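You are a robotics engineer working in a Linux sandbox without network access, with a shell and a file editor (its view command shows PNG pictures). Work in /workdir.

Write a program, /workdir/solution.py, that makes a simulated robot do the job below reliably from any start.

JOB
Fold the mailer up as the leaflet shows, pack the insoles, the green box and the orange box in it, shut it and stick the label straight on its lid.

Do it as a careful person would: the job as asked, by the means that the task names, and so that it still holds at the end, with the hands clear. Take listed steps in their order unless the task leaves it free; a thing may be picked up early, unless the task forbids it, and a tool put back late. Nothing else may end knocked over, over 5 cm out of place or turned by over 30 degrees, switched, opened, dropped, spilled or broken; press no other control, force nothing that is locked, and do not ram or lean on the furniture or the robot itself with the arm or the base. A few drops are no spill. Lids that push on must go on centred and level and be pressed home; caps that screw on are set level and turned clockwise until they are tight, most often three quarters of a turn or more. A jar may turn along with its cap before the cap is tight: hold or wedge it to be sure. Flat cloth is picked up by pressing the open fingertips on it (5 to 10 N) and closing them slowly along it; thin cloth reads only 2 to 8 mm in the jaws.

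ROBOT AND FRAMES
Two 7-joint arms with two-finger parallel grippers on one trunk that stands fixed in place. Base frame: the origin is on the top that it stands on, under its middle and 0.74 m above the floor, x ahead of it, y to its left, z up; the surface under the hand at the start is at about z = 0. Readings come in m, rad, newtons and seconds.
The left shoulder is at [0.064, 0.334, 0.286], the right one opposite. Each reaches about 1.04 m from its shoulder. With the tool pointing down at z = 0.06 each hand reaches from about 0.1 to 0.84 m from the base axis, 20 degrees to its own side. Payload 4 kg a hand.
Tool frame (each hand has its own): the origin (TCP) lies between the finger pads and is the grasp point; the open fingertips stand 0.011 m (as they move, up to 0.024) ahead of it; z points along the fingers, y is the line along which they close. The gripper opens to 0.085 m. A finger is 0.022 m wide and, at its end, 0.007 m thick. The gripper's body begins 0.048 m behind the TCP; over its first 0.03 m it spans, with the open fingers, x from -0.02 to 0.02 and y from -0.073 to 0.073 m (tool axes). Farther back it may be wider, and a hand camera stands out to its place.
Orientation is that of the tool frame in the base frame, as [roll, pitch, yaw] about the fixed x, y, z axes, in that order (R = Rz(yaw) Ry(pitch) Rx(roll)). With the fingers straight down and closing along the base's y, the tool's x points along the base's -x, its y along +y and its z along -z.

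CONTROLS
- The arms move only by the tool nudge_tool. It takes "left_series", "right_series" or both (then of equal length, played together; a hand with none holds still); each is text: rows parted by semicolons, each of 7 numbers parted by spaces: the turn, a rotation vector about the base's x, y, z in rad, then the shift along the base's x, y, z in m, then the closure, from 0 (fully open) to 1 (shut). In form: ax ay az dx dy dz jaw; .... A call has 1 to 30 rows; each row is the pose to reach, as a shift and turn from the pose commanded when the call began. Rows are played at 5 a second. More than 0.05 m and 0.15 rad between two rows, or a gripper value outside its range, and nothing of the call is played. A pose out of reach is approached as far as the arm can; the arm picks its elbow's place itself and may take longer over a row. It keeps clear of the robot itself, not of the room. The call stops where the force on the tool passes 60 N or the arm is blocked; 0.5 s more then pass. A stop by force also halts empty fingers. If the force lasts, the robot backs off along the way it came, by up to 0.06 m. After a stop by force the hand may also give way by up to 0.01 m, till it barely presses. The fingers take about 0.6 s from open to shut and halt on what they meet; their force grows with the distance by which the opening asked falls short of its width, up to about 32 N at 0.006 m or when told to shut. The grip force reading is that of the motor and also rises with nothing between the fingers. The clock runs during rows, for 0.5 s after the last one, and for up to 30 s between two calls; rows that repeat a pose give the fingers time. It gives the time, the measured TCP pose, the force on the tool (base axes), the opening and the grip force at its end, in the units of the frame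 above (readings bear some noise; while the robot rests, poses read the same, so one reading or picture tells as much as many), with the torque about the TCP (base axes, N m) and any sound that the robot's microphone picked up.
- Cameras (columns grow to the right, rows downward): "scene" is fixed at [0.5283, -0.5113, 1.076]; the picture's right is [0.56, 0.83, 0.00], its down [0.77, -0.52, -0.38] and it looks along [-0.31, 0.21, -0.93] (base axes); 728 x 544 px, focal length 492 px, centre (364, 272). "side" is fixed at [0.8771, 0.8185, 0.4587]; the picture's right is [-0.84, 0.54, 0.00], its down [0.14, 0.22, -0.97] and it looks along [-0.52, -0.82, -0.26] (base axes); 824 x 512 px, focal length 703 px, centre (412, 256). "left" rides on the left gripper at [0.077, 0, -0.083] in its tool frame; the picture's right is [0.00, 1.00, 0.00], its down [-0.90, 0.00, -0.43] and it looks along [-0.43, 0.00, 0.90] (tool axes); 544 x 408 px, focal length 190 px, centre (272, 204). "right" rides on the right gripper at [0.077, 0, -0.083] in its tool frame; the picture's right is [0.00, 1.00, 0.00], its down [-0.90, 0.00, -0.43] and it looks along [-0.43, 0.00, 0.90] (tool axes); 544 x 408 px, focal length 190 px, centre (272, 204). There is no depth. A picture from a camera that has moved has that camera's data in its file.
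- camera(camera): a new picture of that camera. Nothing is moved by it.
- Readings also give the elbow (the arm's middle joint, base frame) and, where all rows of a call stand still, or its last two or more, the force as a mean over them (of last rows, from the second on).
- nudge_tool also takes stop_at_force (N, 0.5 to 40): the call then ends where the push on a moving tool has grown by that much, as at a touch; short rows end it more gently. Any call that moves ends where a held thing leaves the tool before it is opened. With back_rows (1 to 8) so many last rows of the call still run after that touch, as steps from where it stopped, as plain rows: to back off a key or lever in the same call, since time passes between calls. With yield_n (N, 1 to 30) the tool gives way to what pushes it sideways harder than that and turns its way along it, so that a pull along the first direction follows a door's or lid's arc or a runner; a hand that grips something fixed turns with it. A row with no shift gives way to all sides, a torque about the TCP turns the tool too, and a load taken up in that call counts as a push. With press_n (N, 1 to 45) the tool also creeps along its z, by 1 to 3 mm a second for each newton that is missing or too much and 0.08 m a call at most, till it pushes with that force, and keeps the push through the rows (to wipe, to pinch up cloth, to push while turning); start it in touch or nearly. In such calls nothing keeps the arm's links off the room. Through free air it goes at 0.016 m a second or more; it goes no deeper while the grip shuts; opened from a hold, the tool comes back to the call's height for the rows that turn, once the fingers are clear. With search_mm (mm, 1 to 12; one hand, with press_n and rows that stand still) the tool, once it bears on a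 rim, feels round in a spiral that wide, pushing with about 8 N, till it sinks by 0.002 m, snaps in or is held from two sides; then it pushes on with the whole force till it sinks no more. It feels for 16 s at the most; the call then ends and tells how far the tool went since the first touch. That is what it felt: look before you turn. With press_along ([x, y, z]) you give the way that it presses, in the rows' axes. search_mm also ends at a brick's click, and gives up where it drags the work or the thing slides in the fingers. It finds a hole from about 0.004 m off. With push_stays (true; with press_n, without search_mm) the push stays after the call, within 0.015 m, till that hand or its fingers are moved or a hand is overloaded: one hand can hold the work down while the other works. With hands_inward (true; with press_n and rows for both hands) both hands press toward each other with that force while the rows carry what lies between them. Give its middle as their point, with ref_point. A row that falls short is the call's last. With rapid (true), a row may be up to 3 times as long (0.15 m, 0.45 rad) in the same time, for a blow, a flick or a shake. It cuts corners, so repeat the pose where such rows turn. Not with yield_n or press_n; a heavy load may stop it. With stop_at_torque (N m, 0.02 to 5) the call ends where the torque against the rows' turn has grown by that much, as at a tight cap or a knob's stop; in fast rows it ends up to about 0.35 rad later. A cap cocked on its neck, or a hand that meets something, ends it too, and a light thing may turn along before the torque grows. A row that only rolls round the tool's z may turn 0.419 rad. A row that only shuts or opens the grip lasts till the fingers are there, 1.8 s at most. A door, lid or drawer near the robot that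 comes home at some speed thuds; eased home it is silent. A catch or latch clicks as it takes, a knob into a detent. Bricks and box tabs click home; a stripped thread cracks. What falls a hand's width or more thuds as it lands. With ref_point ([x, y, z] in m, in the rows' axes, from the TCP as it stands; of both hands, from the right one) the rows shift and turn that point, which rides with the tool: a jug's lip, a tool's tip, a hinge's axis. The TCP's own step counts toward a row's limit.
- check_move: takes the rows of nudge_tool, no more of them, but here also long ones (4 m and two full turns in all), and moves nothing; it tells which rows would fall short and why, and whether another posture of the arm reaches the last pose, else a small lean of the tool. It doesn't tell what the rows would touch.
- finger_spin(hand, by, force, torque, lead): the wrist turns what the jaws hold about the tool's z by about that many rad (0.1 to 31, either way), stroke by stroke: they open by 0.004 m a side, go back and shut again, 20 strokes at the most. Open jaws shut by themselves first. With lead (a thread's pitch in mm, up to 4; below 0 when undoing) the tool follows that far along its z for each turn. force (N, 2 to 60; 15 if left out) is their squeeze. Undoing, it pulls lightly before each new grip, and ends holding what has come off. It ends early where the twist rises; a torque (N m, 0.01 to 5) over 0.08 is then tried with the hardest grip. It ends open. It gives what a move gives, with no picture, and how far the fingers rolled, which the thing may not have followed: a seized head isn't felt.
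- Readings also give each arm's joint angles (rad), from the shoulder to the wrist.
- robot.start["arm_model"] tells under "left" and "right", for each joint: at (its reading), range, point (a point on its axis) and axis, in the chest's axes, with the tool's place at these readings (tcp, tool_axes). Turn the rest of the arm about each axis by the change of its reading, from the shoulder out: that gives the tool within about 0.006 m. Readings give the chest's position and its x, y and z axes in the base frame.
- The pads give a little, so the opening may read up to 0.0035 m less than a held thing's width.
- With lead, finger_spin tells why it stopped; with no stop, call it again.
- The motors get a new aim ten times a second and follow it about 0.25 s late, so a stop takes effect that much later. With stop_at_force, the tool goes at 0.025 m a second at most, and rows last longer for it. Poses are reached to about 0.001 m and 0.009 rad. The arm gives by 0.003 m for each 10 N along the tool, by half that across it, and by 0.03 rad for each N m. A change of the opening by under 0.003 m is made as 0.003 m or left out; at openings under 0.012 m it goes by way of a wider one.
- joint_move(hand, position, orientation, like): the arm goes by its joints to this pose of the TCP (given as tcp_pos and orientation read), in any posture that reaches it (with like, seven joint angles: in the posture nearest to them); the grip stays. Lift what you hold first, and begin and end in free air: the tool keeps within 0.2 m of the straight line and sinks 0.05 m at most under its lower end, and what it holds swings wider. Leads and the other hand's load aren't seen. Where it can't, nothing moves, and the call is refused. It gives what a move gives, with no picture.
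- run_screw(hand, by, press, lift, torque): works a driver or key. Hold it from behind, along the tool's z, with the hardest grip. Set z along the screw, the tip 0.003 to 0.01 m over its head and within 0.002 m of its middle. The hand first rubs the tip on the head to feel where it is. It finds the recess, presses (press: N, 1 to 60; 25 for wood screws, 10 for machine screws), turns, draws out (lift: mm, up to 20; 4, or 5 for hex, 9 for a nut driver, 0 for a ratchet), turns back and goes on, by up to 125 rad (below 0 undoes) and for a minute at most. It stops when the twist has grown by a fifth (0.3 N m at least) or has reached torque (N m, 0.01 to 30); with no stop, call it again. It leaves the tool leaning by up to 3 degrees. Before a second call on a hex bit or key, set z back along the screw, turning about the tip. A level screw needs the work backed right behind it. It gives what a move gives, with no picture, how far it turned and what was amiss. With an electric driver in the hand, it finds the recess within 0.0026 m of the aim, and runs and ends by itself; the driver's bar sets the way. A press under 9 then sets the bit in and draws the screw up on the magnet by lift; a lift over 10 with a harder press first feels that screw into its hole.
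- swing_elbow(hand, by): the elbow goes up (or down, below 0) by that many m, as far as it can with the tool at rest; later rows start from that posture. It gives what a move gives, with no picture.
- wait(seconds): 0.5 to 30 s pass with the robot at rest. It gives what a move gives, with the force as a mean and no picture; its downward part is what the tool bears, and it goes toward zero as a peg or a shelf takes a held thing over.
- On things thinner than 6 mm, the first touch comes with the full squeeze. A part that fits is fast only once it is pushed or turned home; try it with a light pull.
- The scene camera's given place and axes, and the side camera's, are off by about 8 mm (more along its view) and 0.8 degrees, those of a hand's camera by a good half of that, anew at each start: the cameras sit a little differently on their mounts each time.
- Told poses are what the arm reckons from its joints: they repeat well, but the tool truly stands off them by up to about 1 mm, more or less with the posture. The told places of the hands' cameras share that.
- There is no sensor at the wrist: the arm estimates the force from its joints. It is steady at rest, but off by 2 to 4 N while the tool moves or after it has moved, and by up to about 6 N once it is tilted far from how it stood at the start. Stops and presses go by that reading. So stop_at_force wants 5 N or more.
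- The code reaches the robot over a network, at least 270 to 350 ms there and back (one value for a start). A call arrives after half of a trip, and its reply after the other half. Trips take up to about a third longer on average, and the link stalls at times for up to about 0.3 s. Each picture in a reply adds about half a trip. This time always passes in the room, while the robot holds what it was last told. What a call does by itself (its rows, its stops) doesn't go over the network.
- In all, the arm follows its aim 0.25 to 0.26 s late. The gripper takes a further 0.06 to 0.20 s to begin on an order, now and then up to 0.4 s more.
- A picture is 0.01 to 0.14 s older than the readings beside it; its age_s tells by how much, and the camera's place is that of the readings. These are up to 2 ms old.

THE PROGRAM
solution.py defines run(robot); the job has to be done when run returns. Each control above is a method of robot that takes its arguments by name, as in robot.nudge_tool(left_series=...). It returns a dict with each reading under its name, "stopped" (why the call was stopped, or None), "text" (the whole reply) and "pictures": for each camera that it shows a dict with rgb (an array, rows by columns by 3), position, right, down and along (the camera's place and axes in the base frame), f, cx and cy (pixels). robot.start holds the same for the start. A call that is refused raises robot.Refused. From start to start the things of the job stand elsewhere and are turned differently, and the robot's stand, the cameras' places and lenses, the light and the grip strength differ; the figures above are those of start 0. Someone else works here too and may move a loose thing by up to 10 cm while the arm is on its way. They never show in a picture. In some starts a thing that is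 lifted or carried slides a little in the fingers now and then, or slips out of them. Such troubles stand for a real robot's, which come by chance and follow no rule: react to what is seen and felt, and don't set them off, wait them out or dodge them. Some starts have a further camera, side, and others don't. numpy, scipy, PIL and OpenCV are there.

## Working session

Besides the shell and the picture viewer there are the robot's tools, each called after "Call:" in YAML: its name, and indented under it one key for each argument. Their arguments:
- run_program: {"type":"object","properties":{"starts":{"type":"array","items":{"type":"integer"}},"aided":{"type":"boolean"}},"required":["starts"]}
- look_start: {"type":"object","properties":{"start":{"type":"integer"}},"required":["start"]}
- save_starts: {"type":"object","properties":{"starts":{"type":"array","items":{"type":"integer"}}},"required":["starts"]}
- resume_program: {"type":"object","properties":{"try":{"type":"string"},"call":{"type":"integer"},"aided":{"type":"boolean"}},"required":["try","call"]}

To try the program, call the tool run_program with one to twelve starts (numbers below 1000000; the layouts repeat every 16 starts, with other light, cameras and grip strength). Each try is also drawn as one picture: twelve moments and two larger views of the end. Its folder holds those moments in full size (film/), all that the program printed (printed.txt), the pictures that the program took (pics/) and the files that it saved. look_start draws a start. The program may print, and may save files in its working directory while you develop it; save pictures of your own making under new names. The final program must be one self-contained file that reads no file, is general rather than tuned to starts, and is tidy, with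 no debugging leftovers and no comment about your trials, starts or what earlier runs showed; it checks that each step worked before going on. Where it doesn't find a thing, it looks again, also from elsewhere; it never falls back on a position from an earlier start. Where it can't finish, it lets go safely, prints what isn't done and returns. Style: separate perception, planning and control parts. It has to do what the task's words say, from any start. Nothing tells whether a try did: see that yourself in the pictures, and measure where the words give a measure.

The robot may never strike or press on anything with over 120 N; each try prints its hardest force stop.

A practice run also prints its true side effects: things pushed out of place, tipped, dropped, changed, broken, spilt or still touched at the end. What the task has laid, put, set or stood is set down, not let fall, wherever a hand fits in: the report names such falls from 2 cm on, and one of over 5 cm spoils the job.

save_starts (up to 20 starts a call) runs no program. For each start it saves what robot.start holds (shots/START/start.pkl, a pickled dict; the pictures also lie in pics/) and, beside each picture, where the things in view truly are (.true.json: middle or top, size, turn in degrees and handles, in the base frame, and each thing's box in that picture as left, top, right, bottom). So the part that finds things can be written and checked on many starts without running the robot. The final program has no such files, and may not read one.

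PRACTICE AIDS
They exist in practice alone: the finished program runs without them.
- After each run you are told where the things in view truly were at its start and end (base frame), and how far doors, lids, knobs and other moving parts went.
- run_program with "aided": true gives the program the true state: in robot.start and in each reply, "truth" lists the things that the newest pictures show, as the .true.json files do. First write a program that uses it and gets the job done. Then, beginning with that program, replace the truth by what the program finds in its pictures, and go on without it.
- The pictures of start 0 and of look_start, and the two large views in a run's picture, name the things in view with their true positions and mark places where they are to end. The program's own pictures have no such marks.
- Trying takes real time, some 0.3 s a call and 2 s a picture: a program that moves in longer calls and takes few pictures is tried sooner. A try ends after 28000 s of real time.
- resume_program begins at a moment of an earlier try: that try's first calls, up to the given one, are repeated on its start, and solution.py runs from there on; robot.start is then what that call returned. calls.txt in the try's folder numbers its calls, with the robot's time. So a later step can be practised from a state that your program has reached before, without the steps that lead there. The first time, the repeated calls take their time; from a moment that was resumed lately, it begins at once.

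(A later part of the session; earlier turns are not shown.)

Call:
run_program:
  starts: [120014,130012,140000,150001,160002,170003,180004,190005,220006,230007,240008,250009]

```text
start 120014: the program ran to its end; ended at 727 s after 293 calls; force stops 0; side effects: none; picture: runs/090_start120014/film.png
truly, at the start (base frame, m): mailer middle [0.222, -0.173, 0.002], turned 75.0 degrees; insoles middle [0.076, -0.592, 0.017], turned 94.0 degrees; mailer inside top [0.218, -0.172, 0.003], turned 75.0 degrees; green box middle [0.156, -0.586, 0.017], turned 94.0 degrees; orange box middle [0.241, -0.58, 0.017], turned 94.0 degrees; label middle [0.179, 0.109, 0.075], turned 105.0 degrees; work t-shirt middle [-0.052, -0.832, 0.048], its own corners (two of the hem, then the upper outer ends) [[-0.061, -0.738, 0.008], [-0.033, -0.842, 0.006], [-0.181, -0.751, 0.016], [0.007, -0.763, 0.005]], the middle of its top edge [-0.085, -0.942, 0.008], 12% lying open; goods board middle [0.151, -0.587, 0.005], turned 94.0 degrees; mailer right front ear middle [0.327, -0.086, 0.002], turned to -0.0 degrees (shut 90.0, open 0.0); laundry tub middle [-0.075, -0.84, 0.043], turned -180.0 degrees; mailer right inner wall middle [0.272, 0.011, 0.002], turned to -0.0 degrees (shut 90.0, open 0.0); mailer right wall top middle [0.263, -0.021, 0.002], turned to -0.0 degrees (shut 90.0, open 0.0); mailer right outer wall middle [0.255, -0.054, 0.002], turned to -0.0 degrees (shut 90.0, open 0.0); mailer front wall middle [0.299, -0.194, 0.002], turned to 0.0 degrees (shut 90.0, open 0.0)
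truly, at the end (base frame, m): mailer middle [0.252, -0.148, 0.002], turned 106.0 degrees; insoles middle [0.253, -0.15, 0.011], turned -69.0 degrees; mailer inside top [0.248, -0.149, 0.003], turned 106.0 degrees; green box middle [0.252, -0.146, 0.027], turned -72.0 degrees; orange box middle [0.252, -0.147, 0.043], turned -74.0 degrees; label middle [0.252, -0.149, 0.063], turned 107.0 degrees; mailer left wall top middle [0.277, -0.234, 0.062], turned to 93.1 degrees (shut 90.0, open 0.0); mailer left outer wall middle [0.278, -0.238, 0.032], turned to 89.6 degrees (shut 90.0, open 0.0); mailer left lid wing middle [0.273, -0.226, 0.039], turned to 91.3 degrees (shut 90.0, open 0.0); mailer left inner wall middle [0.276, -0.231, 0.033], turned to 86.3 degrees (shut 90.0, open 0.0); mailer right front ear middle [0.254, -0.053, 0.031], turned to 89.4 degrees (shut 90.0, open 0.0); mailer right wall top middle [0.227, -0.061, 0.062], turned to 92.4 degrees (shut 90.0, open 0.0); mailer left front ear middle [0.304, -0.226, 0.031], turned to 89.5 degrees (shut 90.0, open 0.0); mailer left back ear middle [0.251, -0.242, 0.03], turned to 89.4 degrees (shut 90.0, open 0.0); mailer right lid wing middle [0.228, -0.07, 0.039], turned to 91.8 degrees (shut 90.0, open 0.0); mailer right outer wall middle [0.226, -0.058, 0.032], turned to 89.6 degrees (shut 90.0, open 0.0)
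truly, parts that move: mailer right front ear turns from 90 (shut) to 0 (open) degrees: -0 at the start, -25.5 to 164.7 on the way, 89.4 at the end; mailer right inner wall turns from 90 (shut) to 0 (open) degrees: -0 at the start, -0 to 111.5 on the way, 86.9 at the end; mailer right wall top turns from 90 (shut) to 0 (open) degrees: -0 at the start, -0 to 97.6 on the way, 92.4 at the end; mailer right outer wall turns from 90 (shut) to 0 (open) degrees: -0 at the start, -0 to 90.5 on the way, 89.6 at the end; mailer front wall turns from 90 (shut) to 0 (open) degrees: 0 at the start, 0 to 145.6 on the way, 89.2 at the end; mailer left front ear turns from 90 (shut) to 0 (open) degrees: -0 at the start, -25.5 to 164.3 on the way, 89.5 at the end; mailer left inner wall turns from 90 (shut) to 0 (open) degrees: -0 at the start, -0 to 109.5 on the way, 86.3 at the end; mailer left wall top turns from 90 (shut) to 0 (open) degrees: -0 at the start, -1 to 98.4 on the way, 93.1 at the end
All steps are done.

start 130012: the program ran to its end; ended at 725 s after 301 calls; force stops 0; side effects: none; picture: runs/090_start130012/film.png
truly, at the start (base frame, m): mailer middle [0.223, -0.235, 0.002], turned 81.0 degrees; insoles middle [0.243, -0.715, 0.017], turned -177.0 degrees; mailer inside top [0.219, -0.234, 0.003], turned 81.0 degrees; green box middle [0.24, -0.634, 0.017], turned -177.0 degrees; orange box middle [0.236, -0.549, 0.017], turned -177.0 degrees; label middle [0.194, 0.05, 0.075], turned 75.0 degrees; goods board middle [0.24, -0.639, 0.005], turned -177.0 degrees; work t-shirt middle [-0.052, -0.882, 0.048], its own corners (two of the hem, then the upper outer ends) [[-0.061, -0.788, 0.008], [-0.033, -0.892, 0.006], [-0.181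, -0.801, 0.016], [0.007, -0.813, 0.005]], the middle of its top edge [-0.085, -0.992, 0.008], 12% lying open; mailer right inner wall middle [0.253, -0.047, 0.002], turned to -0.0 degrees (shut 90.0, open 0.0); mailer right front ear middle [0.318, -0.138, 0.002], turned to -0.0 degrees (shut 90.0, open 0.0); mailer right wall top middle [0.248, -0.079, 0.002], turned to -0.0 degrees (shut 90.0, open 0.0); mailer right outer wall middle [0.243, -0.113, 0.002], turned to -0.0 degrees (shut 90.0, open 0.0); label feeder middle [0.145, 0.063, 0.038], turned 75.0 degrees; laundry tub middle [-0.075, -0.89, 0.043], turned -180.0 degrees; mailer right back ear middle [0.164, -0.113, 0.002], turned to 0.0 degrees (shut 90.0, open 0.0); mailer front wall middle [0.301, -0.248, 0.002], turned to 0.0 degrees (shut 90.0, open 0.0)
truly, at the end (base frame, m): mailer middle [0.251, -0.148, 0.002], turned 106.0 degrees; insoles middle [0.255, -0.149, 0.011], turned -68.0 degrees; mailer inside top [0.247, -0.149, 0.003], turned 106.0 degrees; green box middle [0.254, -0.147, 0.027], turned -74.0 degrees; orange box middle [0.254, -0.146, 0.043], turned -74.0 degrees; label middle [0.252, -0.149, 0.062], turned 107.0 degrees; mailer left wall top middle [0.276, -0.234, 0.062], turned to 92.2 degrees (shut 90.0, open 0.0); mailer left outer wall middle [0.277, -0.238, 0.032], turned to 89.6 degrees (shut 90.0, open 0.0); mailer left lid wing middle [0.272, -0.227, 0.038], turned to 90.5 degrees (shut 90.0, open 0.0); mailer right front ear middle [0.252, -0.054, 0.031], turned to 89.4 degrees (shut 90.0, open 0.0); mailer right wall top middle [0.225, -0.061, 0.063], turned to 88.8 degrees (shut 90.0, open 0.0); mailer left inner wall middle [0.275, -0.231, 0.033], turned to 87.1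 degrees (shut 90.0, open 0.0); mailer left front ear middle [0.303, -0.226, 0.031], turned to 89.4 degrees (shut 90.0, open 0.0); mailer left back ear middle [0.25, -0.242, 0.03], turned to 89.4 degrees (shut 90.0, open 0.0); mailer right lid wing middle [0.226, -0.07, 0.038], turned to 91.4 degrees (shut 90.0, open 0.0); mailer right outer wall middle [0.224, -0.058, 0.032], turned to 89.5 degrees (shut 90.0, open 0.0)
truly, parts that move: mailer right inner wall turns from 90 (shut) to 0 (open) degrees: -0 at the start, -0 to 119.8 on the way, 90.5 at the end; mailer right front ear turns from 90 (shut) to 0 (open) degrees: -0 at the start, -25.9 to 166.8 on the way, 89.4 at the end; mailer right wall top turns from 90 (shut) to 0 (open) degrees: -0 at the start, -0 to 94 on the way, 88.8 at the end; mailer right outer wall turns from 90 (shut) to 0 (open) degrees: -0 at the start, -0 to 90.6 on the way, 89.5 at the end; mailer right back ear turns from 90 (shut) to 0 (open) degrees: 0 at the start, -14.6 to 152.9 on the way, 89.4 at the end; mailer front wall turns from 90 (shut) to 0 (open) degrees: 0 at the start, 0 to 145.7 on the way, 89.2 at the end; mailer left front ear turns from 90 (shut) to 0 (open) degrees: -0 at the start, -25.9 to 165.9 on the way, 89.4 at the end; mailer left inner wall turns from 90 (shut) to 0 (open) degrees: -0 at the start, -0 to 116.1 on the way, 87.1 at the end
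All steps are done.

start 140000: the program ran to its end; ended at 731 s after 289 calls; force stops 0; side effects: none; picture: runs/090_start140000/film.png
truly, at the start (base frame, m): mailer middle [0.221, -0.22, 0.002], turned 96.0 degrees; insoles middle [0.16, -0.588, 0.017], turned -103.0 degrees; mailer inside top [0.217, -0.221, 0.003], turned 96.0 degrees; green box middle [0.081, -0.571, 0.017], turned -103.0 degrees; orange box middle [-0.002, -0.552, 0.017], turned -103.0 degrees; label middle [0.225, 0.164, 0.075], turned 73.0 degrees; work t-shirt middle [-0.052, -0.832, 0.048], its own corners (two of the hem, then the upper outer ends) [[-0.061, -0.738, 0.008], [-0.033, -0.842, 0.006], [-0.181, -0.751, 0.016], [0.007, -0.763, 0.005]], the middle of its top edge [-0.085, -0.942, 0.008], 12% lying open; mailer right front ear middle [0.288, -0.102, 0.002], turned to -0.0 degrees (shut 90.0, open 0.0); laundry tub middle [-0.075, -0.84, 0.043], turned -180.0 degrees; mailer right wall top middle [0.206, -0.063, 0.002], turned to -0.0 degrees (shut 90.0, open 0.0); mailer right outer wall middle [0.209, -0.097, 0.002], turned to -0.0 degrees (shut 90.0, open 0.0); mailer right inner wall middle [0.202, -0.03, 0.002], turned to -0.0 degrees (shut 90.0, open 0.0); mailer front wall middle [0.3, -0.212, 0.002], turned to 0.0 degrees (shut 90.0, open 0.0); goods board middle [0.086, -0.572, 0.005], turned -103.0 degrees; mailer right back ear middle [0.133, -0.117, 0.002], turned to 0.0 degrees (shut 90.0, open 0.0); mailer left front ear middle [0.309, -0.323, 0.002], turned to -0.0 degrees (shut 90.0, open 0.0)
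truly, at the end (base frame, m): mailer middle [0.25, -0.147, 0.002], turned 107.0 degrees; insoles middle [0.248, -0.146, 0.011], turned 111.0 degrees; mailer inside top [0.247, -0.148, 0.003], turned 107.0 degrees; green box middle [0.25, -0.145, 0.027], turned 107.0 degrees; orange box middle [0.248, -0.147, 0.043], turned 107.0 degrees; label middle [0.25, -0.147, 0.062], turned 108.0 degrees; mailer left wall top middle [0.277, -0.233, 0.062], turned to 92.4 degrees (shut 90.0, open 0.0); mailer left outer wall middle [0.278, -0.237, 0.032], turned to 89.6 degrees (shut 90.0, open 0.0); mailer left lid wing middle [0.273, -0.226, 0.038], turned to 90.3 degrees (shut 90.0, open 0.0); mailer left inner wall middle [0.275, -0.23, 0.033], turned to 86.9 degrees (shut 90.0, open 0.0); mailer right front ear middle [0.251, -0.053, 0.031], turned to 89.4 degrees (shut 90.0, open 0.0); mailer right wall top middle [0.224, -0.061, 0.062], turned to 91.5 degrees (shut 90.0, open 0.0); mailer left front ear middle [0.303, -0.225, 0.031], turned to 89.8 degrees (shut 90.0, open 0.0); mailer left back ear middle [0.251, -0.241, 0.03], turned to 90.0 degrees (shut 90.0, open 0.0); mailer right lid wing middle [0.225, -0.069, 0.038], turned to 91.1 degrees (shut 90.0, open 0.0); mailer right outer wall middle [0.223, -0.057, 0.032], turned to 89.5 degrees (shut 90.0, open 0.0)
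truly, parts that move: mailer right front ear turns from 90 (shut) to 0 (open) degrees: -0 at the start, -24.9 to 160.6 on the way, 89.4 at the end; mailer right wall top turns from 90 (shut) to 0 (open) degrees: -0 at the start, -0 to 98.2 on the way, 91.5 at the end; mailer right outer wall turns from 90 (shut) to 0 (open) degrees: -0 at the start, -0 to 90.5 on the way, 89.5 at the end; mailer right inner wall turns from 90 (shut) to 0 (open) degrees: -0 at the start, -0 to 115 on the way, 87.9 at the end; mailer front wall turns from 90 (shut) to 0 (open) degrees: 0 at the start, 0 to 145.4 on the way, 89.2 at the end; mailer right back ear turns from 90 (shut) to 0 (open) degrees: 0 at the start, -14.3 to 160.6 on the way, 89.4 at the end; mailer left front ear turns from 90 (shut) to 0 (open) degrees: -0 at the start, -24.9 to 164.5 on the way, 89.8 at the end; mailer left inner wall turns from 90 (shut) to 0 (open) degrees: -0 at the start, -0 to 116 on the way, 86.9 at the end
All steps are done.

start 150001: the program ran to its end; ended at 734 s after 302 calls; force stops 0; side effects: none; picture: runs/090_start150001/film.png
truly, at the start (base frame, m): mailer middle [0.157, -0.172, 0.002], turned 106.0 degrees; insoles middle [0.182, -0.628, 0.017], turned -173.0 degrees; mailer inside top [0.153, -0.173, 0.003], turned 106.0 degrees; green box middle [0.173, -0.548, 0.017], turned -173.0 degrees; orange box middle [0.163, -0.463, 0.017], turned -173.0 degrees; label middle [0.107, 0.163, 0.075], turned 62.0 degrees; work t-shirt middle [-0.102, -0.782, 0.048], its own corners (two of the hem, then the upper outer ends) [[-0.111, -0.688, 0.008], [-0.083, -0.792, 0.006], [-0.231, -0.701, 0.016], [-0.043, -0.713, 0.005]], the middle of its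 top edge [-0.135, -0.892, 0.008], 12% lying open; laundry tub middle [-0.125, -0.79, 0.043], turned -180.0 degrees; goods board middle [0.173, -0.553, 0.005], turned -173.0 degrees
truly, at the end (base frame, m): mailer middle [0.248, -0.147, 0.002], turned 103.0 degrees; insoles middle [0.251, -0.15, 0.011], turned -71.0 degrees; mailer inside top [0.245, -0.148, 0.003], turned 103.0 degrees; green box middle [0.249, -0.146, 0.027], turned -78.0 degrees; orange box middle [0.238, -0.15, 0.043], turned -79.0 degrees; label middle [0.251, -0.147, 0.062], turned 104.0 degrees; mailer left wall top middle [0.269, -0.235, 0.062], turned to 93.3 degrees (shut 90.0, open 0.0); mailer left outer wall middle [0.27, -0.238, 0.032], turned to 89.6 degrees (shut 90.0, open 0.0); mailer left lid wing middle [0.266, -0.227, 0.038], turned to 90.8 degrees (shut 90.0, open 0.0); mailer right front ear middle [0.255, -0.053, 0.031], turned to 89.4 degrees (shut 90.0, open 0.0); mailer left inner wall middle [0.268, -0.231, 0.032], turned to 86.0 degrees (shut 90.0, open 0.0); mailer right wall top middle [0.228, -0.059, 0.062], turned to 92.2 degrees (shut 90.0, open 0.0); mailer left front ear middle [0.297, -0.228, 0.031], turned to 89.8 degrees (shut 90.0, open 0.0); mailer left back ear middle [0.243, -0.241, 0.03], turned to 89.8 degrees (shut 90.0, open 0.0); mailer right lid wing middle [0.228, -0.068, 0.038], turned to 91.0 degrees (shut 90.0, open 0.0); mailer right outer wall middle [0.227, -0.056, 0.032], turned to 89.6 degrees (shut 90.0, open 0.0)
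truly, parts that move: mailer left inner wall turns from 90 (shut) to 0 (open) degrees: -0 at the start, -0 to 110.5 on the way, 86 at the end; mailer left wall top turns from 90 (shut) to 0 (open) degrees: -0 at the start, -1.1 to 98.9 on the way, 93.3 at the end; mailer left front ear turns from 90 (shut) to 0 (open) degrees: -0 at the start, -24.4 to 165 on the way, 89.8 at the end; mailer left outer wall turns from 90 (shut) to 0 (open) degrees: -0 at the start, -0.1 to 90.5 on the way, 89.6 at the end; mailer left back ear turns from 90 (shut) to 0 (open) degrees: 0 at the start, -32.6 to 158.7 on the way, 89.8 at the end; mailer right front ear turns from 90 (shut) to 0 (open) degrees: -0 at the start, -24.4 to 165.4 on the way, 89.4 at the end; mailer front wall turns from 90 (shut) to 0 (open) degrees: 0 at the start, 0 to 145.2 on the way, 89.2 at the end; mailer right outer wall turns from 90 (shut) to 0 (open) degrees: -0 at the start, -0 to 90.6 on the way, 89.6 at the end
All steps are done.

start 160002: the program ran to its end; ended at 698 s after 291 calls; force stops 0; side effects: none; picture: runs/090_start160002/film.png
truly, at the start (base frame, m): mailer middle [0.194, -0.166, 0.002], turned 98.0 degrees; insoles middle [0.204, -0.698, 0.017], turned 180.0 degrees; mailer inside top [0.19, -0.167, 0.003], turned 98.0 degrees; green box middle [0.205, -0.618, 0.017], turned 180.0 degrees; orange box middle [0.205, -0.533, 0.017], turned 180.0 degrees; label middle [0.15, 0.129, 0.075], turned 86.0 degrees; goods board middle [0.205, -0.623, 0.005], turned 180.0 degrees; work t-shirt middle [-0.052, -0.832, 0.048], its own corners (two of the hem, then the upper outer ends) [[-0.061, -0.738, 0.008], [-0.033, -0.842, 0.006], [-0.181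, -0.751, 0.016], [0.007, -0.763, 0.005]], the middle of its top edge [-0.085, -0.942, 0.008], 12% lying open; mailer right front ear middle [0.255, -0.045, 0.002], turned to -0.0 degrees (shut 90.0, open 0.0); mailer front wall middle [0.273, -0.154, 0.002], turned to 0.0 degrees (shut 90.0, open 0.0); laundry tub middle [-0.075, -0.84, 0.043], turned -180.0 degrees
truly, at the end (base frame, m): mailer middle [0.252, -0.147, 0.002], turned 107.0 degrees; insoles middle [0.253, -0.149, 0.011], turned -67.0 degrees; mailer inside top [0.248, -0.148, 0.003], turned 107.0 degrees; green box middle [0.25, -0.144, 0.027], turned -74.0 degrees; orange box middle [0.252, -0.147, 0.043], turned -73.0 degrees; label middle [0.252, -0.148, 0.062], turned 108.0 degrees; mailer left wall top middle [0.278, -0.233, 0.062], turned to 93.2 degrees (shut 90.0, open 0.0); mailer left outer wall middle [0.278, -0.237, 0.032], turned to 89.6 degrees (shut 90.0, open 0.0); mailer left lid wing middle [0.274, -0.225, 0.038], turned to 91.4 degrees (shut 90.0, open 0.0); mailer left inner wall middle [0.276, -0.23, 0.032], turned to 86.1 degrees (shut 90.0, open 0.0); mailer right front ear middle [0.253, -0.053, 0.031], turned to 89.4 degrees (shut 90.0, open 0.0); mailer right wall top middle [0.226, -0.061, 0.062], turned to 91.6 degrees (shut 90.0, open 0.0); mailer left front ear middle [0.304, -0.225, 0.031], turned to 89.5 degrees (shut 90.0, open 0.0); mailer left back ear middle [0.252, -0.241, 0.03], turned to 89.8 degrees (shut 90.0, open 0.0); mailer right lid wing middle [0.227, -0.069, 0.038], turned to 90.9 degrees (shut 90.0, open 0.0); mailer right outer wall middle [0.225, -0.057, 0.032], turned to 89.6 degrees (shut 90.0, open 0.0)
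truly, parts that move: mailer right front ear turns from 90 (shut) to 0 (open) degrees: -0 at the start, -26.4 to 164.3 on the way, 89.4 at the end; mailer front wall turns from 90 (shut) to 0 (open) degrees: 0 at the start, 0 to 145.9 on the way, 89.2 at the end; mailer left inner wall turns from 90 (shut) to 0 (open) degrees: -0 at the start, -0 to 110.5 on the way, 86.1 at the end; mailer left wall top turns from 90 (shut) to 0 (open) degrees: -0 at the start, -1 to 98.7 on the way, 93.2 at the end; mailer left front ear turns from 90 (shut) to 0 (open) degrees: -0 at the start, -26.4 to 164.6 on the way, 89.5 at the end; mailer left outer wall turns from 90 (shut) to 0 (open) degrees: -0 at the start, -0 to 90.6 on the way, 89.6 at the end; mailer left back ear turns from 90 (shut) to 0 (open) degrees: 0 at the start, -33.9 to 164.2 on the way, 89.8 at the end; mailer right outer wall turns from 90 (shut) to 0 (open) degrees: -0 at the start, -0 to 90.5 on the way, 89.6 at the end
All steps are done.

start 170003: the program ran to its end; ended at 717 s after 293 calls; force stops 0; side effects: none; picture: runs/090_start170003/film.png
truly, at the start (base frame, m): mailer middle [0.228, -0.204, 0.002], turned 115.0 degrees; insoles middle [0.217, -0.56, 0.017], turned 1.0 degrees; mailer inside top [0.224, -0.206, 0.003], turned 115.0 degrees; green box middle [0.218, -0.641, 0.017], turned 1.0 degrees; orange box middle [0.22, -0.726, 0.017], turned 1.0 degrees; label middle [0.202, 0.146, 0.075], turned 61.0 degrees; work t-shirt middle [-0.052, -0.832, 0.048], its own corners (two of the hem, then the upper outer ends) [[-0.061, -0.738, 0.008], [-0.033, -0.842, 0.006], [-0.181, -0.751, 0.016], [0.007, -0.763, 0.005]], the middle of its top edge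 [-0.085, -0.942, 0.008], 12% lying open; goods board middle [0.218, -0.636, 0.005], turned 1.0 degrees; laundry tub middle [-0.075, -0.84, 0.043], turned -180.0 degrees; mailer front wall middle [0.299, -0.171, 0.002], turned to 0.0 degrees (shut 90.0, open 0.0); mailer right front ear middle [0.252, -0.07, 0.002], turned to -0.0 degrees (shut 90.0, open 0.0); mailer left front ear middle [0.345, -0.273, 0.002], turned to -0.0 degrees (shut 90.0, open 0.0)
truly, at the end (base frame, m): mailer middle [0.251, -0.148, 0.002], turned 106.0 degrees; insoles middle [0.249, -0.147, 0.011], turned 111.0 degrees; mailer inside top [0.247, -0.149, 0.003], turned 106.0 degrees; green box middle [0.251, -0.146, 0.027], turned 106.0 degrees; orange box middle [0.25, -0.15, 0.043], turned 106.0 degrees; label middle [0.254, -0.148, 0.062], turned 107.0 degrees; mailer left wall top middle [0.276, -0.234, 0.062], turned to 93.1 degrees (shut 90.0, open 0.0); mailer left outer wall middle [0.277, -0.237, 0.032], turned to 89.6 degrees (shut 90.0, open 0.0); mailer left lid wing middle [0.272, -0.226, 0.038], turned to 90.5 degrees (shut 90.0, open 0.0); mailer left inner wall middle [0.275, -0.23, 0.033], turned to 86.2 degrees (shut 90.0, open 0.0); mailer left front ear middle [0.303, -0.226, 0.031], turned to 89.4 degrees (shut 90.0, open 0.0); mailer right front ear middle [0.253, -0.053, 0.031], turned to 89.4 degrees (shut 90.0, open 0.0); mailer left back ear middle [0.25, -0.242, 0.03], turned to 89.4 degrees (shut 90.0, open 0.0); mailer right wall top middle [0.226, -0.061, 0.062], turned to 91.4 degrees (shut 90.0, open 0.0); mailer right lid wing middle [0.226, -0.07, 0.038], turned to 91.1 degrees (shut 90.0, open 0.0); mailer right outer wall middle [0.225, -0.058, 0.032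], turned to 89.6 degrees (shut 90.0, open 0.0)
truly, parts that move: mailer front wall turns from 90 (shut) to 0 (open) degrees: 0 at the start, 0 to 145.2 on the way, 89.2 at the end; mailer right front ear turns from 90 (shut) to 0 (open) degrees: -0 at the start, -24.5 to 165.6 on the way, 89.4 at the end; mailer left front ear turns from 90 (shut) to 0 (open) degrees: -0 at the start, -24.5 to 165 on the way, 89.4 at the end; mailer left inner wall turns from 90 (shut) to 0 (open) degrees: -0 at the start, -0 to 111 on the way, 86.2 at the end; mailer left wall top turns from 90 (shut) to 0 (open) degrees: -0 at the start, -1 to 98.6 on the way, 93.1 at the end; mailer left outer wall turns from 90 (shut) to 0 (open) degrees: -0 at the start, -0 to 90.5 on the way, 89.6 at the end; mailer left back ear turns from 90 (shut) to 0 (open) degrees: 0 at the start, -33.6 to 158.1 on the way, 89.4 at the end; mailer left lid wing turns from 90 (shut) to 0 (open) degrees: 0 at the start, -21.4 to 158.1 on the way, 90.5 at the end
All steps are done.

start 180004: the program ran to its end; ended at 675 s after 293 calls; force stops 0; side effects: none; picture: runs/090_start180004/film.png
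truly, at the start (base frame, m): mailer middle [0.222, -0.276, 0.002], turned 87.0 degrees; insoles middle [0.086, -0.572, 0.017], turned 68.0 degrees; mailer inside top [0.218, -0.276, 0.003], turned 87.0 degrees; green box middle [0.161, -0.602, 0.017], turned 68.0 degrees; orange box middle [0.24, -0.634, 0.017], turned 68.0 degrees; label middle [0.204, 0.139, 0.075], turned 88.0 degrees; work t-shirt middle [-0.052, -0.882, 0.048], its own corners (two of the hem, then the upper outer ends) [[-0.061, -0.788, 0.008], [-0.033, -0.892, 0.006], [-0.181, -0.801, 0.016], [0.007, -0.813, 0.005]], the middle of its top edge [-0.085, -0.992, 0.008], 12% lying open; laundry tub middle [-0.075, -0.89, 0.043], turned -180.0 degrees; goods board middle [0.157, -0.601, 0.005], turned 68.0 degrees; mailer right front ear middle [0.305, -0.168, 0.002], turned to -0.0 degrees (shut 90.0, open 0.0); mailer right inner wall middle [0.231, -0.085, 0.002], turned to -0.0 degrees (shut 90.0, open 0.0); mailer right wall top middle [0.229, -0.118, 0.002], turned to -0.0 degrees (shut 90.0, open 0.0); mailer front wall middle [0.301, -0.279, 0.002], turned to 0.0 degrees (shut 90.0, open 0.0); mailer right outer wall middle [0.228, -0.152, 0.002], turned to -0.0 degrees (shut 90.0, open 0.0); mailer left inner wall middle [0.214, -0.467, 0.002], turned to -0.0 degrees (shut 90.0, open 0.0)
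truly, at the end (base frame, m): mailer middle [0.252, -0.147, 0.002], turned 106.0 degrees; insoles middle [0.253, -0.151, 0.011], turned -68.0 degrees; mailer inside top [0.249, -0.148, 0.003], turned 106.0 degrees; green box middle [0.253, -0.148, 0.027], turned 105.0 degrees; orange box middle [0.252, -0.149, 0.043], turned 106.0 degrees; label middle [0.255, -0.147, 0.062], turned 108.0 degrees; mailer left wall top middle [0.278, -0.233, 0.062], turned to 92.7 degrees (shut 90.0, open 0.0); mailer left outer wall middle [0.279, -0.236, 0.032], turned to 89.6 degrees (shut 90.0, open 0.0); mailer left lid wing middle [0.274, -0.226, 0.038], turned to 89.7 degrees (shut 90.0, open 0.0); mailer left inner wall middle [0.277, -0.23, 0.033], turned to 86.6 degrees (shut 90.0, open 0.0); mailer right front ear middle [0.254, -0.052, 0.031], turned to 89.4 degrees (shut 90.0, open 0.0); mailer right wall top middle [0.227, -0.06, 0.062], turned to 91.1 degrees (shut 90.0, open 0.0); mailer left front ear middle [0.305, -0.225, 0.031], turned to 89.6 degrees (shut 90.0, open 0.0); mailer left back ear middle [0.252, -0.241, 0.03], turned to 89.8 degrees (shut 90.0, open 0.0); mailer right lid wing middle [0.228, -0.069, 0.038], turned to 91.8 degrees (shut 90.0, open 0.0); mailer right outer wall middle [0.226, -0.057, 0.032], turned to 89.5 degrees (shut 90.0, open 0.0)
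truly, parts that move: mailer right front ear turns from 90 (shut) to 0 (open) degrees: -0 at the start, -24.7 to 164.8 on the way, 89.4 at the end; mailer right inner wall turns from 90 (shut) to 0 (open) degrees: -0 at the start, -0 to 113.9 on the way, 88.2 at the end; mailer right wall top turns from 90 (shut) to 0 (open) degrees: -0 at the start, -0 to 98.2 on the way, 91.1 at the end; mailer front wall turns from 90 (shut) to 0 (open) degrees: 0 at the start, 0 to 145.3 on the way, 89.2 at the end; mailer right outer wall turns from 90 (shut) to 0 (open) degrees: -0 at the start, -0 to 90.5 on the way, 89.5 at the end; mailer left inner wall turns from 90 (shut) to 0 (open) degrees: -0 at the start, -0 to 110.9 on the way, 86.6 at the end; mailer left front ear turns from 90 (shut) to 0 (open) degrees: -0 at the start, -24.7 to 162.5 on the way, 89.6 at the end; mailer left wall top turns from 90 (shut) to 0 (open) degrees: -0 at the start, -1 to 98.6 on the way, 92.7 at the end
All steps are done.

start 190005: the program ran to its end; ended at 738 s after 291 calls; force stops 0; side effects: none; picture: runs/090_start190005/film.png
truly, at the start (base frame, m): mailer middle [0.187, -0.134, 0.002], turned 55.0 degrees; insoles middle [0.249, -0.485, 0.017], turned -14.0 degrees; mailer inside top [0.183, -0.131, 0.003], turned 55.0 degrees; green box middle [0.23, -0.563, 0.017], turned -14.0 degrees; orange box middle [0.21, -0.645, 0.017], turned -14.0 degrees; label middle [0.2, 0.146, 0.075], turned 88.0 degrees; goods board middle [0.231, -0.558, 0.005], turned -14.0 degrees; mailer right front ear middle [0.315, -0.088, 0.002], turned to -0.0 degrees (shut 90.0, open 0.0); mailer right inner wall middle [0.297, 0.022, 0.002], turned to -0.0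 degrees (shut 90.0, open 0.0); mailer right wall top middle [0.278, -0.005, 0.002], turned to -0.0 degrees (shut 90.0, open 0.0); mailer right outer wall middle [0.259, -0.033, 0.002], turned to -0.0 degrees (shut 90.0, open 0.0); mailer front wall middle [0.251, -0.179, 0.002], turned to 0.0 degrees (shut 90.0, open 0.0); mailer right back ear middle [0.188, 0.002, 0.002], turned to 0.0 degrees (shut 90.0, open 0.0)
truly, at the end (base frame, m): mailer middle [0.253, -0.147, 0.002], turned 106.0 degrees; insoles middle [0.254, -0.145, 0.011], turned 110.0 degrees; mailer inside top [0.249, -0.148, 0.003], turned 106.0 degrees; green box middle [0.253, -0.144, 0.027], turned 107.0 degrees; orange box middle [0.254, -0.145, 0.043], turned 106.0 degrees; label middle [0.252, -0.149, 0.063], turned 106.0 degrees; mailer left wall top middle [0.278, -0.234, 0.062], turned to 92.8 degrees (shut 90.0, open 0.0); mailer left outer wall middle [0.279, -0.237, 0.032], turned to 89.6 degrees (shut 90.0, open 0.0); mailer left lid wing middle [0.274, -0.226, 0.038], turned to 90.8 degrees (shut 90.0, open 0.0); mailer right front ear middle [0.255, -0.053, 0.031], turned to 89.4 degrees (shut 90.0, open 0.0); mailer right wall top middle [0.228, -0.06, 0.062], turned to 91.5 degrees (shut 90.0, open 0.0); mailer left inner wall middle [0.277, -0.23, 0.033], turned to 86.5 degrees (shut 90.0, open 0.0); mailer left front ear middle [0.305, -0.226, 0.031], turned to 89.8 degrees (shut 90.0, open 0.0); mailer left back ear middle [0.252, -0.241, 0.03], turned to 90.0 degrees (shut 90.0, open 0.0); mailer right lid wing middle [0.229, -0.069, 0.038], turned to 90.8 degrees (shut 90.0, open 0.0); mailer right outer wall middle [0.227, -0.057, 0.032], turned to 89.6 degrees (shut 90.0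, open 0.0)
truly, parts that move: mailer right front ear turns from 90 (shut) to 0 (open) degrees: -0 at the start, -26.5 to 165.7 on the way, 89.4 at the end; mailer right inner wall turns from 90 (shut) to 0 (open) degrees: -0 at the start, -0 to 112.7 on the way, 87.8 at the end; mailer right wall top turns from 90 (shut) to 0 (open) degrees: -0 at the start, -0 to 98.2 on the way, 91.5 at the end; mailer right outer wall turns from 90 (shut) to 0 (open) degrees: -0 at the start, -0 to 90.5 on the way, 89.6 at the end; mailer front wall turns from 90 (shut) to 0 (open) degrees: 0 at the start, 0 to 145.9 on the way, 89.2 at the end; mailer right back ear turns from 90 (shut) to 0 (open) degrees: 0 at the start, -15.3 to 154.1 on the way, 89.4 at the end; mailer left front ear turns from 90 (shut) to 0 (open) degrees: -0 at the start, -26.5 to 164.2 on the way, 89.8 at the end; mailer left inner wall turns from 90 (shut) to 0 (open) degrees: -0 at the start, -0 to 111.9 on the way, 86.5 at the end
All steps are done.

start 220006: the program ran to its end; ended at 695 s after 299 calls; force stops 0; side effects: none; picture: runs/090_start220006/film.png
truly, at the start (base frame, m): mailer middle [0.216, -0.17, 0.002], turned 72.0 degrees; insoles middle [0.242, -0.61, 0.017], turned -180.0 degrees; mailer inside top [0.212, -0.169, 0.003], turned 72.0 degrees; green box middle [0.242, -0.53, 0.017], turned -180.0 degrees; orange box middle [0.242, -0.445, 0.017], turned -180.0 degrees; label middle [0.25, 0.181, 0.075], turned 103.0 degrees; goods board middle [0.242, -0.535, 0.005], turned -180.0 degrees; mailer right front ear middle [0.324, -0.087, 0.002], turned to -0.0 degrees (shut 90.0, open 0.0); mailer right inner wall middle [0.274, 0.012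, 0.002], turned to -0.0 degrees (shut 90.0, open 0.0); mailer left front ear middle [0.257, -0.3, 0.002], turned to -0.0 degrees (shut 90.0, open 0.0); mailer right wall top middle [0.264, -0.019, 0.002], turned to -0.0 degrees (shut 90.0, open 0.0); mailer right outer wall middle [0.254, -0.052, 0.002], turned to -0.0 degrees (shut 90.0, open 0.0); mailer front wall middle [0.292, -0.194, 0.002], turned to 0.0 degrees (shut 90.0, open 0.0)
truly, at the end (base frame, m): mailer middle [0.251, -0.148, 0.002], turned 107.0 degrees; insoles middle [0.253, -0.149, 0.011], turned -68.0 degrees; mailer inside top [0.247, -0.149, 0.003], turned 107.0 degrees; green box middle [0.252, -0.147, 0.027], turned -73.0 degrees; orange box middle [0.252, -0.149, 0.043], turned -73.0 degrees; label middle [0.253, -0.148, 0.063], turned 108.0 degrees; mailer left wall top middle [0.277, -0.234, 0.062], turned to 92.6 degrees (shut 90.0, open 0.0); mailer left outer wall middle [0.278, -0.238, 0.032], turned to 89.6 degrees (shut 90.0, open 0.0); mailer left lid wing middle [0.273, -0.227, 0.038], turned to 89.9 degrees (shut 90.0, open 0.0); mailer left inner wall middle [0.276, -0.231, 0.033], turned to 86.8 degrees (shut 90.0, open 0.0); mailer right front ear middle [0.251, -0.054, 0.031], turned to 89.4 degrees (shut 90.0, open 0.0); mailer right wall top middle [0.224, -0.062, 0.062], turned to 91.4 degrees (shut 90.0, open 0.0); mailer left front ear middle [0.304, -0.226, 0.031], turned to 89.9 degrees (shut 90.0, open 0.0); mailer left back ear middle [0.251, -0.242, 0.03], turned to 90.0 degrees (shut 90.0, open 0.0); mailer right lid wing middle [0.225, -0.07, 0.038], turned to 91.2 degrees (shut 90.0, open 0.0); mailer right outer wall middle [0.223, -0.059, 0.032], turned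 to 89.5 degrees (shut 90.0, open 0.0)
truly, parts that move: mailer right front ear turns from 90 (shut) to 0 (open) degrees: -0 at the start, -26.8 to 167.4 on the way, 89.4 at the end; mailer right inner wall turns from 90 (shut) to 0 (open) degrees: -0 at the start, -0 to 110.7 on the way, 88 at the end; mailer left front ear turns from 90 (shut) to 0 (open) degrees: -0 at the start, -26.8 to 166.3 on the way, 89.9 at the end; mailer right wall top turns from 90 (shut) to 0 (open) degrees: -0 at the start, -0 to 98.7 on the way, 91.4 at the end; mailer right outer wall turns from 90 (shut) to 0 (open) degrees: -0 at the start, -0 to 90.5 on the way, 89.5 at the end; mailer front wall turns from 90 (shut) to 0 (open) degrees: 0 at the start, 0 to 146 on the way, 89.2 at the end; mailer left inner wall turns from 90 (shut) to 0 (open) degrees: -0 at the start, -0 to 110.9 on the way, 86.8 at the end; mailer left wall top turns from 90 (shut) to 0 (open) degrees: -0 at the start, -0.8 to 98.7 on the way, 92.6 at the end
All steps are done.

start 230007: the program ran to its end; ended at 717 s after 301 calls; force stops 0; side effects: none; picture: runs/090_start230007/film.png
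truly, at the start (base frame, m): mailer middle [0.197, -0.252, 0.002], turned 80.0 degrees; insoles middle [-0.003, -0.633, 0.017], turned 96.0 degrees; mailer inside top [0.193, -0.251, 0.003], turned 80.0 degrees; green box middle [0.077, -0.625, 0.017], turned 96.0 degrees; orange box middle [0.162, -0.617, 0.017], turned 96.0 degrees; label middle [0.187, 0.048, 0.075], turned 81.0 degrees; work t-shirt middle [-0.052, -0.882, 0.048], its own corners (two of the hem, then the upper outer ends) [[-0.061, -0.788, 0.008], [-0.033, -0.892, 0.006], [-0.181, -0.801, 0.016], [0.007, -0.813, 0.005]], the middle of its top edge [-0.085, -0.992, 0.008], 12% lying open; mailer right inner wall middle [0.23, -0.064, 0.002], turned to -0.0 degrees (shut 90.0, open 0.0); mailer right front ear middle [0.293, -0.156, 0.002], turned to -0.0 degrees (shut 90.0, open 0.0); laundry tub middle [-0.075, -0.89, 0.043], turned -180.0 degrees; mailer right wall top middle [0.224, -0.096, 0.002], turned to -0.0 degrees (shut 90.0, open 0.0); mailer right outer wall middle [0.218, -0.13, 0.002], turned to -0.0 degrees (shut 90.0, open 0.0); goods board middle [0.072, -0.626, 0.005], turned 96.0 degrees; label feeder middle [0.137, 0.056, 0.038], turned 81.0 degrees; mailer right back ear middle [0.139, -0.129, 0.002], turned to 0.0 degrees (shut 90.0, open 0.0); mailer front wall middle [0.275, -0.265, 0.002], turned to 0.0 degrees (shut 90.0, open 0.0)
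truly, at the end (base frame, m): mailer middle [0.25, -0.148, 0.002], turned 106.0 degrees; insoles middle [0.25, -0.149, 0.011], turned -69.0 degrees; mailer inside top [0.246, -0.149, 0.003], turned 106.0 degrees; green box middle [0.25, -0.147, 0.027], turned -74.0 degrees; orange box middle [0.247, -0.149, 0.043], turned -73.0 degrees; label middle [0.25, -0.148, 0.062], turned 106.0 degrees; mailer left wall top middle [0.275, -0.235, 0.062], turned to 92.9 degrees (shut 90.0, open 0.0); mailer left outer wall middle [0.276, -0.238, 0.032], turned to 89.6 degrees (shut 90.0, open 0.0); mailer left lid wing middle [0.271, -0.227, 0.038], turned to 91.2 degrees (shut 90.0, open 0.0); mailer right front ear middle [0.251, -0.054, 0.031], turned to 89.4 degrees (shut 90.0, open 0.0); mailer right wall top middle [0.224, -0.061, 0.063], turned to 90.7 degrees (shut 90.0, open 0.0); mailer left inner wall middle [0.274, -0.231, 0.033], turned to 86.5 degrees (shut 90.0, open 0.0); mailer left front ear middle [0.302, -0.227, 0.031], turned to 89.4 degrees (shut 90.0, open 0.0); mailer left back ear middle [0.249, -0.242, 0.03], turned to 89.4 degrees (shut 90.0, open 0.0); mailer right lid wing middle [0.225, -0.07, 0.038], turned to 90.1 degrees (shut 90.0, open 0.0); mailer right outer wall middle [0.223, -0.058, 0.032], turned to 89.5 degrees (shut 90.0, open 0.0)
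truly, parts that move: mailer right inner wall turns from 90 (shut) to 0 (open) degrees: -0 at the start, -0 to 115.5 on the way, 88.6 at the end; mailer right front ear turns from 90 (shut) to 0 (open) degrees: -0 at the start, -27.3 to 163.5 on the way, 89.4 at the end; mailer right wall top turns from 90 (shut) to 0 (open) degrees: -0 at the start, -0 to 98.1 on the way, 90.7 at the end; mailer right outer wall turns from 90 (shut) to 0 (open) degrees: -0 at the start, -0 to 90.5 on the way, 89.5 at the end; mailer right back ear turns from 90 (shut) to 0 (open) degrees: 0 at the start, -16 to 156.8 on the way, 89.4 at the end; mailer front wall turns from 90 (shut) to 0 (open) degrees: 0 at the start, 0 to 146.2 on the way, 89.2 at the end; mailer left front ear turns from 90 (shut) to 0 (open) degrees: -0 at the start, -27.3 to 163.7 on the way, 89.4 at the end; mailer left inner wall turns from 90 (shut) to 0 (open) degrees: -0 at the start, -0 to 113.3 on the way, 86.5 at the end
All steps are done.

start 240008: the program ran to its end; ended at 808 s after 201 calls; force stops 0; side effects: none; picture: runs/090_start240008/film.png
truly, at the start (base frame, m): mailer middle [0.103, 0.165, 0.002], turned -75.0 degrees; insoles middle [0.259, 0.51, 0.017], turned -102.0 degrees; mailer inside top [0.107, 0.166, 0.003], turned -75.0 degrees; green box middle [0.18, 0.527, 0.017], turned -102.0 degrees; orange box middle [0.097, 0.544, 0.017], turned -102.0 degrees; label middle [0.152, -0.126, 0.075], turned -65.0 degrees; mailer leaflet middle [0.481, 0.157, 0.133], turned -100.0 degrees; mailer right lid wing middle [0.282, 0.106, 0.002], turned to 0.0 degrees (shut 90.0, open 0.0); label feeder middle [0.197, -0.105, 0.038], turned -65.0 degrees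; mailer right back ear middle [0.207, 0.078, 0.002], turned to 0.0 degrees (shut 90.0, open 0.0); goods board middle [0.185, 0.526, 0.005], turned -102.0 degrees; mailer tuck flap middle [0.327, 0.226, 0.002], turned to -0.0 degrees (shut 90.0, open 0.0); mailer lid middle [0.255, 0.206, 0.002], turned to -0.0 degrees (shut 90.0, open 0.0); mailer right inner wall middle [0.153, -0.019, 0.002], turned to -0.0 degrees (shut 90.0, open 0.0); mailer right wall top middle [0.144, 0.013, 0.002], turned to -0.0 degrees (shut 90.0, open 0.0); mailer right outer wall middle [0.135, 0.045, 0.002], turned to -0.0 degrees (shut 90.0, open 0.0)
truly, at the end (base frame, m): mailer middle [0.245, 0.183, 0.01], turned 102.0 degrees; insoles middle [0.259, 0.51, 0.017], turned -102.0 degrees; mailer inside top [0.241, 0.182, 0.011], turned 102.0 degrees; green box middle [0.18, 0.527, 0.017], turned -102.0 degrees; orange box middle [0.097, 0.544, 0.017], turned -102.0 degrees; label middle [0.152, -0.126, 0.075], turned -65.0 degrees; mailer right front ear middle [0.272, 0.302, 0.048], turned to -18.8 degrees (shut 90.0, open 0.0); mailer left front ear middle [0.318, 0.086, 0.048], turned to -19.7 degrees (shut 90.0, open 0.0); mailer left inner wall middle [0.285, -0.003, 0.011], turned to -0.0 degrees (shut 90.0, open 0.0); mailer right inner wall middle [0.205, 0.37, 0.01], turned to 0.8 degrees (shut 90.0, open 0.0); label feeder middle [0.197, -0.105, 0.038], turned -65.0 degrees; mailer right wall top middle [0.212, 0.338, 0.01], turned to -0.9 degrees (shut 90.0, open 0.0); mailer left wall top middle [0.278, 0.029, 0.011], turned to -0.0 degrees (shut 90.0, open 0.0); mailer right outer wall middle [0.219, 0.304, 0.01], turned to -0.0 degrees (shut 90.0, open 0.0); mailer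 left outer wall middle [0.271, 0.062, 0.01], turned to 0.4 degrees (shut 90.0, open 0.0); mailer leaflet middle [0.481, 0.157, 0.133], turned -100.0 degrees
truly, parts that move: mailer right lid wing turns from 90 (shut) to 0 (open) degrees: 0 at the start, 0 to 1.1 on the way, 1.1 at the end; mailer right back ear turns from 90 (shut) to 0 (open) degrees: 0 at the start, 0 to 0.3 on the way, 0.3 at the end; mailer tuck flap turns from 90 (shut) to 0 (open) degrees: -0 at the start, -0 to 52.5 on the way, 22.9 at the end; mailer lid turns from 90 (shut) to 0 (open) degrees: -0 at the start, -0 to 7.4 on the way, 7.4 at the end; mailer right inner wall turns from 90 (shut) to 0 (open) degrees: -0 at the start, -0 to 1.6 on the way, 0.8 at the end; mailer right wall top turns from 90 (shut) to 0 (open) degrees: -0 at the start, -1 to -0 on the way, -0.9 at the end; mailer right outer wall turns from 90 (shut) to 0 (open) degrees: -0 at the start, -0.7 to 0.3 on the way, -0 at the end; mailer left lid wing turns from 90 (shut) to 0 (open) degrees: 0 at the start, 0 to 0.3 on the way, 0.3 at the end
While trying to fold the back wall up: the fold back is at 0 degrees
While trying to fold the back wall up: the fold back is at 0 degrees
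While trying to fold the back wall up: the fold back is at -0 degrees
While trying to fold the back wall up: the fold back is at -1 degrees
While trying to fold the back wall up: the fold back is at 1 degrees
Not done: fold the back wall up; fold the first side in; fold the second side in; pack the insoles; pack the green box; pack the orange box; fold the tuck flap and the first wing in; fold the second wing in; shut the lid; stick the label on; make sure that the lid stays shut

start 250009: the program ran to its end; ended at 758 s after 309 calls; force stops 0; side effects: none; picture: runs/090_start250009/film.png
truly, at the start (base frame, m): mailer middle [0.208, -0.274, 0.002], turned 117.0 degrees; insoles middle [0.094, -0.622, 0.017], turned 92.0 degrees; mailer inside top [0.205, -0.276, 0.003], turned 117.0 degrees; green box middle [0.175, -0.62, 0.017], turned 92.0 degrees; orange box middle [0.26, -0.618, 0.017], turned 92.0 degrees; label middle [0.201, 0.096, 0.075], turned 104.0 degrees; work t-shirt middle [-0.052, -0.882, 0.048], its own corners (two of the hem, then the upper outer ends) [[-0.061, -0.788, 0.008], [-0.033, -0.892, 0.006], [-0.181, -0.801, 0.016], [0.007, -0.813, 0.005]], the middle of its top edge [-0.085, -0.992, 0.008], 12% lying open; laundry tub middle [-0.075, -0.89, 0.043], turned -180.0 degrees; goods board middle [0.17, -0.62, 0.005], turned 92.0 degrees; mailer right front ear middle [0.227, -0.14, 0.002], turned to -0.0 degrees (shut 90.0, open 0.0); mailer front wall middle [0.279, -0.238, 0.002], turned to 0.0 degrees (shut 90.0, open 0.0); label feeder middle [0.153, 0.084, 0.038], turned 104.0 degrees; mailer right outer wall middle [0.151, -0.164, 0.002], turned to -0.0 degrees (shut 90.0, open 0.0); mailer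 right wall top middle [0.136, -0.134, 0.002], turned to -0.0 degrees (shut 90.0, open 0.0); mailer right inner wall middle [0.121, -0.105, 0.002], turned to -0.0 degrees (shut 90.0, open 0.0); mailer left front ear middle [0.329, -0.338, 0.002], turned to -0.0 degrees (shut 90.0, open 0.0)
truly, at the end (base frame, m): mailer middle [0.253, -0.147, 0.002], turned 106.0 degrees; insoles middle [0.255, -0.148, 0.011], turned -70.0 degrees; mailer inside top [0.249, -0.148, 0.003], turned 106.0 degrees; green box middle [0.253, -0.145, 0.027], turned -74.0 degrees; orange box middle [0.254, -0.146, 0.043], turned -74.0 degrees; label middle [0.255, -0.146, 0.062], turned 106.0 degrees; mailer left wall top middle [0.278, -0.234, 0.062], turned to 92.8 degrees (shut 90.0, open 0.0); mailer left outer wall middle [0.279, -0.237, 0.032], turned to 89.6 degrees (shut 90.0, open 0.0); mailer left lid wing middle [0.274, -0.226, 0.038], turned to 90.8 degrees (shut 90.0, open 0.0); mailer left inner wall middle [0.277, -0.23, 0.033], turned to 86.6 degrees (shut 90.0, open 0.0); mailer left front ear middle [0.305, -0.226, 0.031], turned to 89.4 degrees (shut 90.0, open 0.0); mailer right front ear middle [0.256, -0.053, 0.031], turned to 89.4 degrees (shut 90.0, open 0.0); mailer right wall top middle [0.229, -0.06, 0.062], turned to 91.4 degrees (shut 90.0, open 0.0); mailer left back ear middle [0.252, -0.241, 0.03], turned to 89.4 degrees (shut 90.0, open 0.0); mailer right lid wing middle [0.23, -0.069, 0.038], turned to 91.3 degrees (shut 90.0, open 0.0); mailer right outer wall middle [0.228, -0.057, 0.032], turned to 89.5 degrees (shut 90.0, open 0.0)
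truly, parts that move: mailer right front ear turns from 90 (shut) to 0 (open) degrees: -0 at the start, -20.9 to 163.1 on the way, 89.4 at the end; mailer front wall turns from 90 (shut) to 0 (open) degrees: 0 at the start, 0 to 143.9 on the way, 89.2 at the end; mailer right outer wall turns from 90 (shut) to 0 (open) degrees: -0 at the start, -0 to 90.5 on the way, 89.5 at the end; mailer right wall top turns from 90 (shut) to 0 (open) degrees: -0 at the start, -0 to 98.8 on the way, 91.4 at the end; mailer right inner wall turns from 90 (shut) to 0 (open) degrees: -0 at the start, -0 to 113.8 on the way, 87.9 at the end; mailer left front ear turns from 90 (shut) to 0 (open) degrees: -0 at the start, -20.9 to 164.3 on the way, 89.4 at the end; mailer left inner wall turns from 90 (shut) to 0 (open) degrees: -0 at the start, -0 to 113.2 on the way, 86.6 at the end; mailer left wall top turns from 90 (shut) to 0 (open) degrees: -0 at the start, -1 to 98.9 on the way, 92.8 at the end
All steps are done.
```

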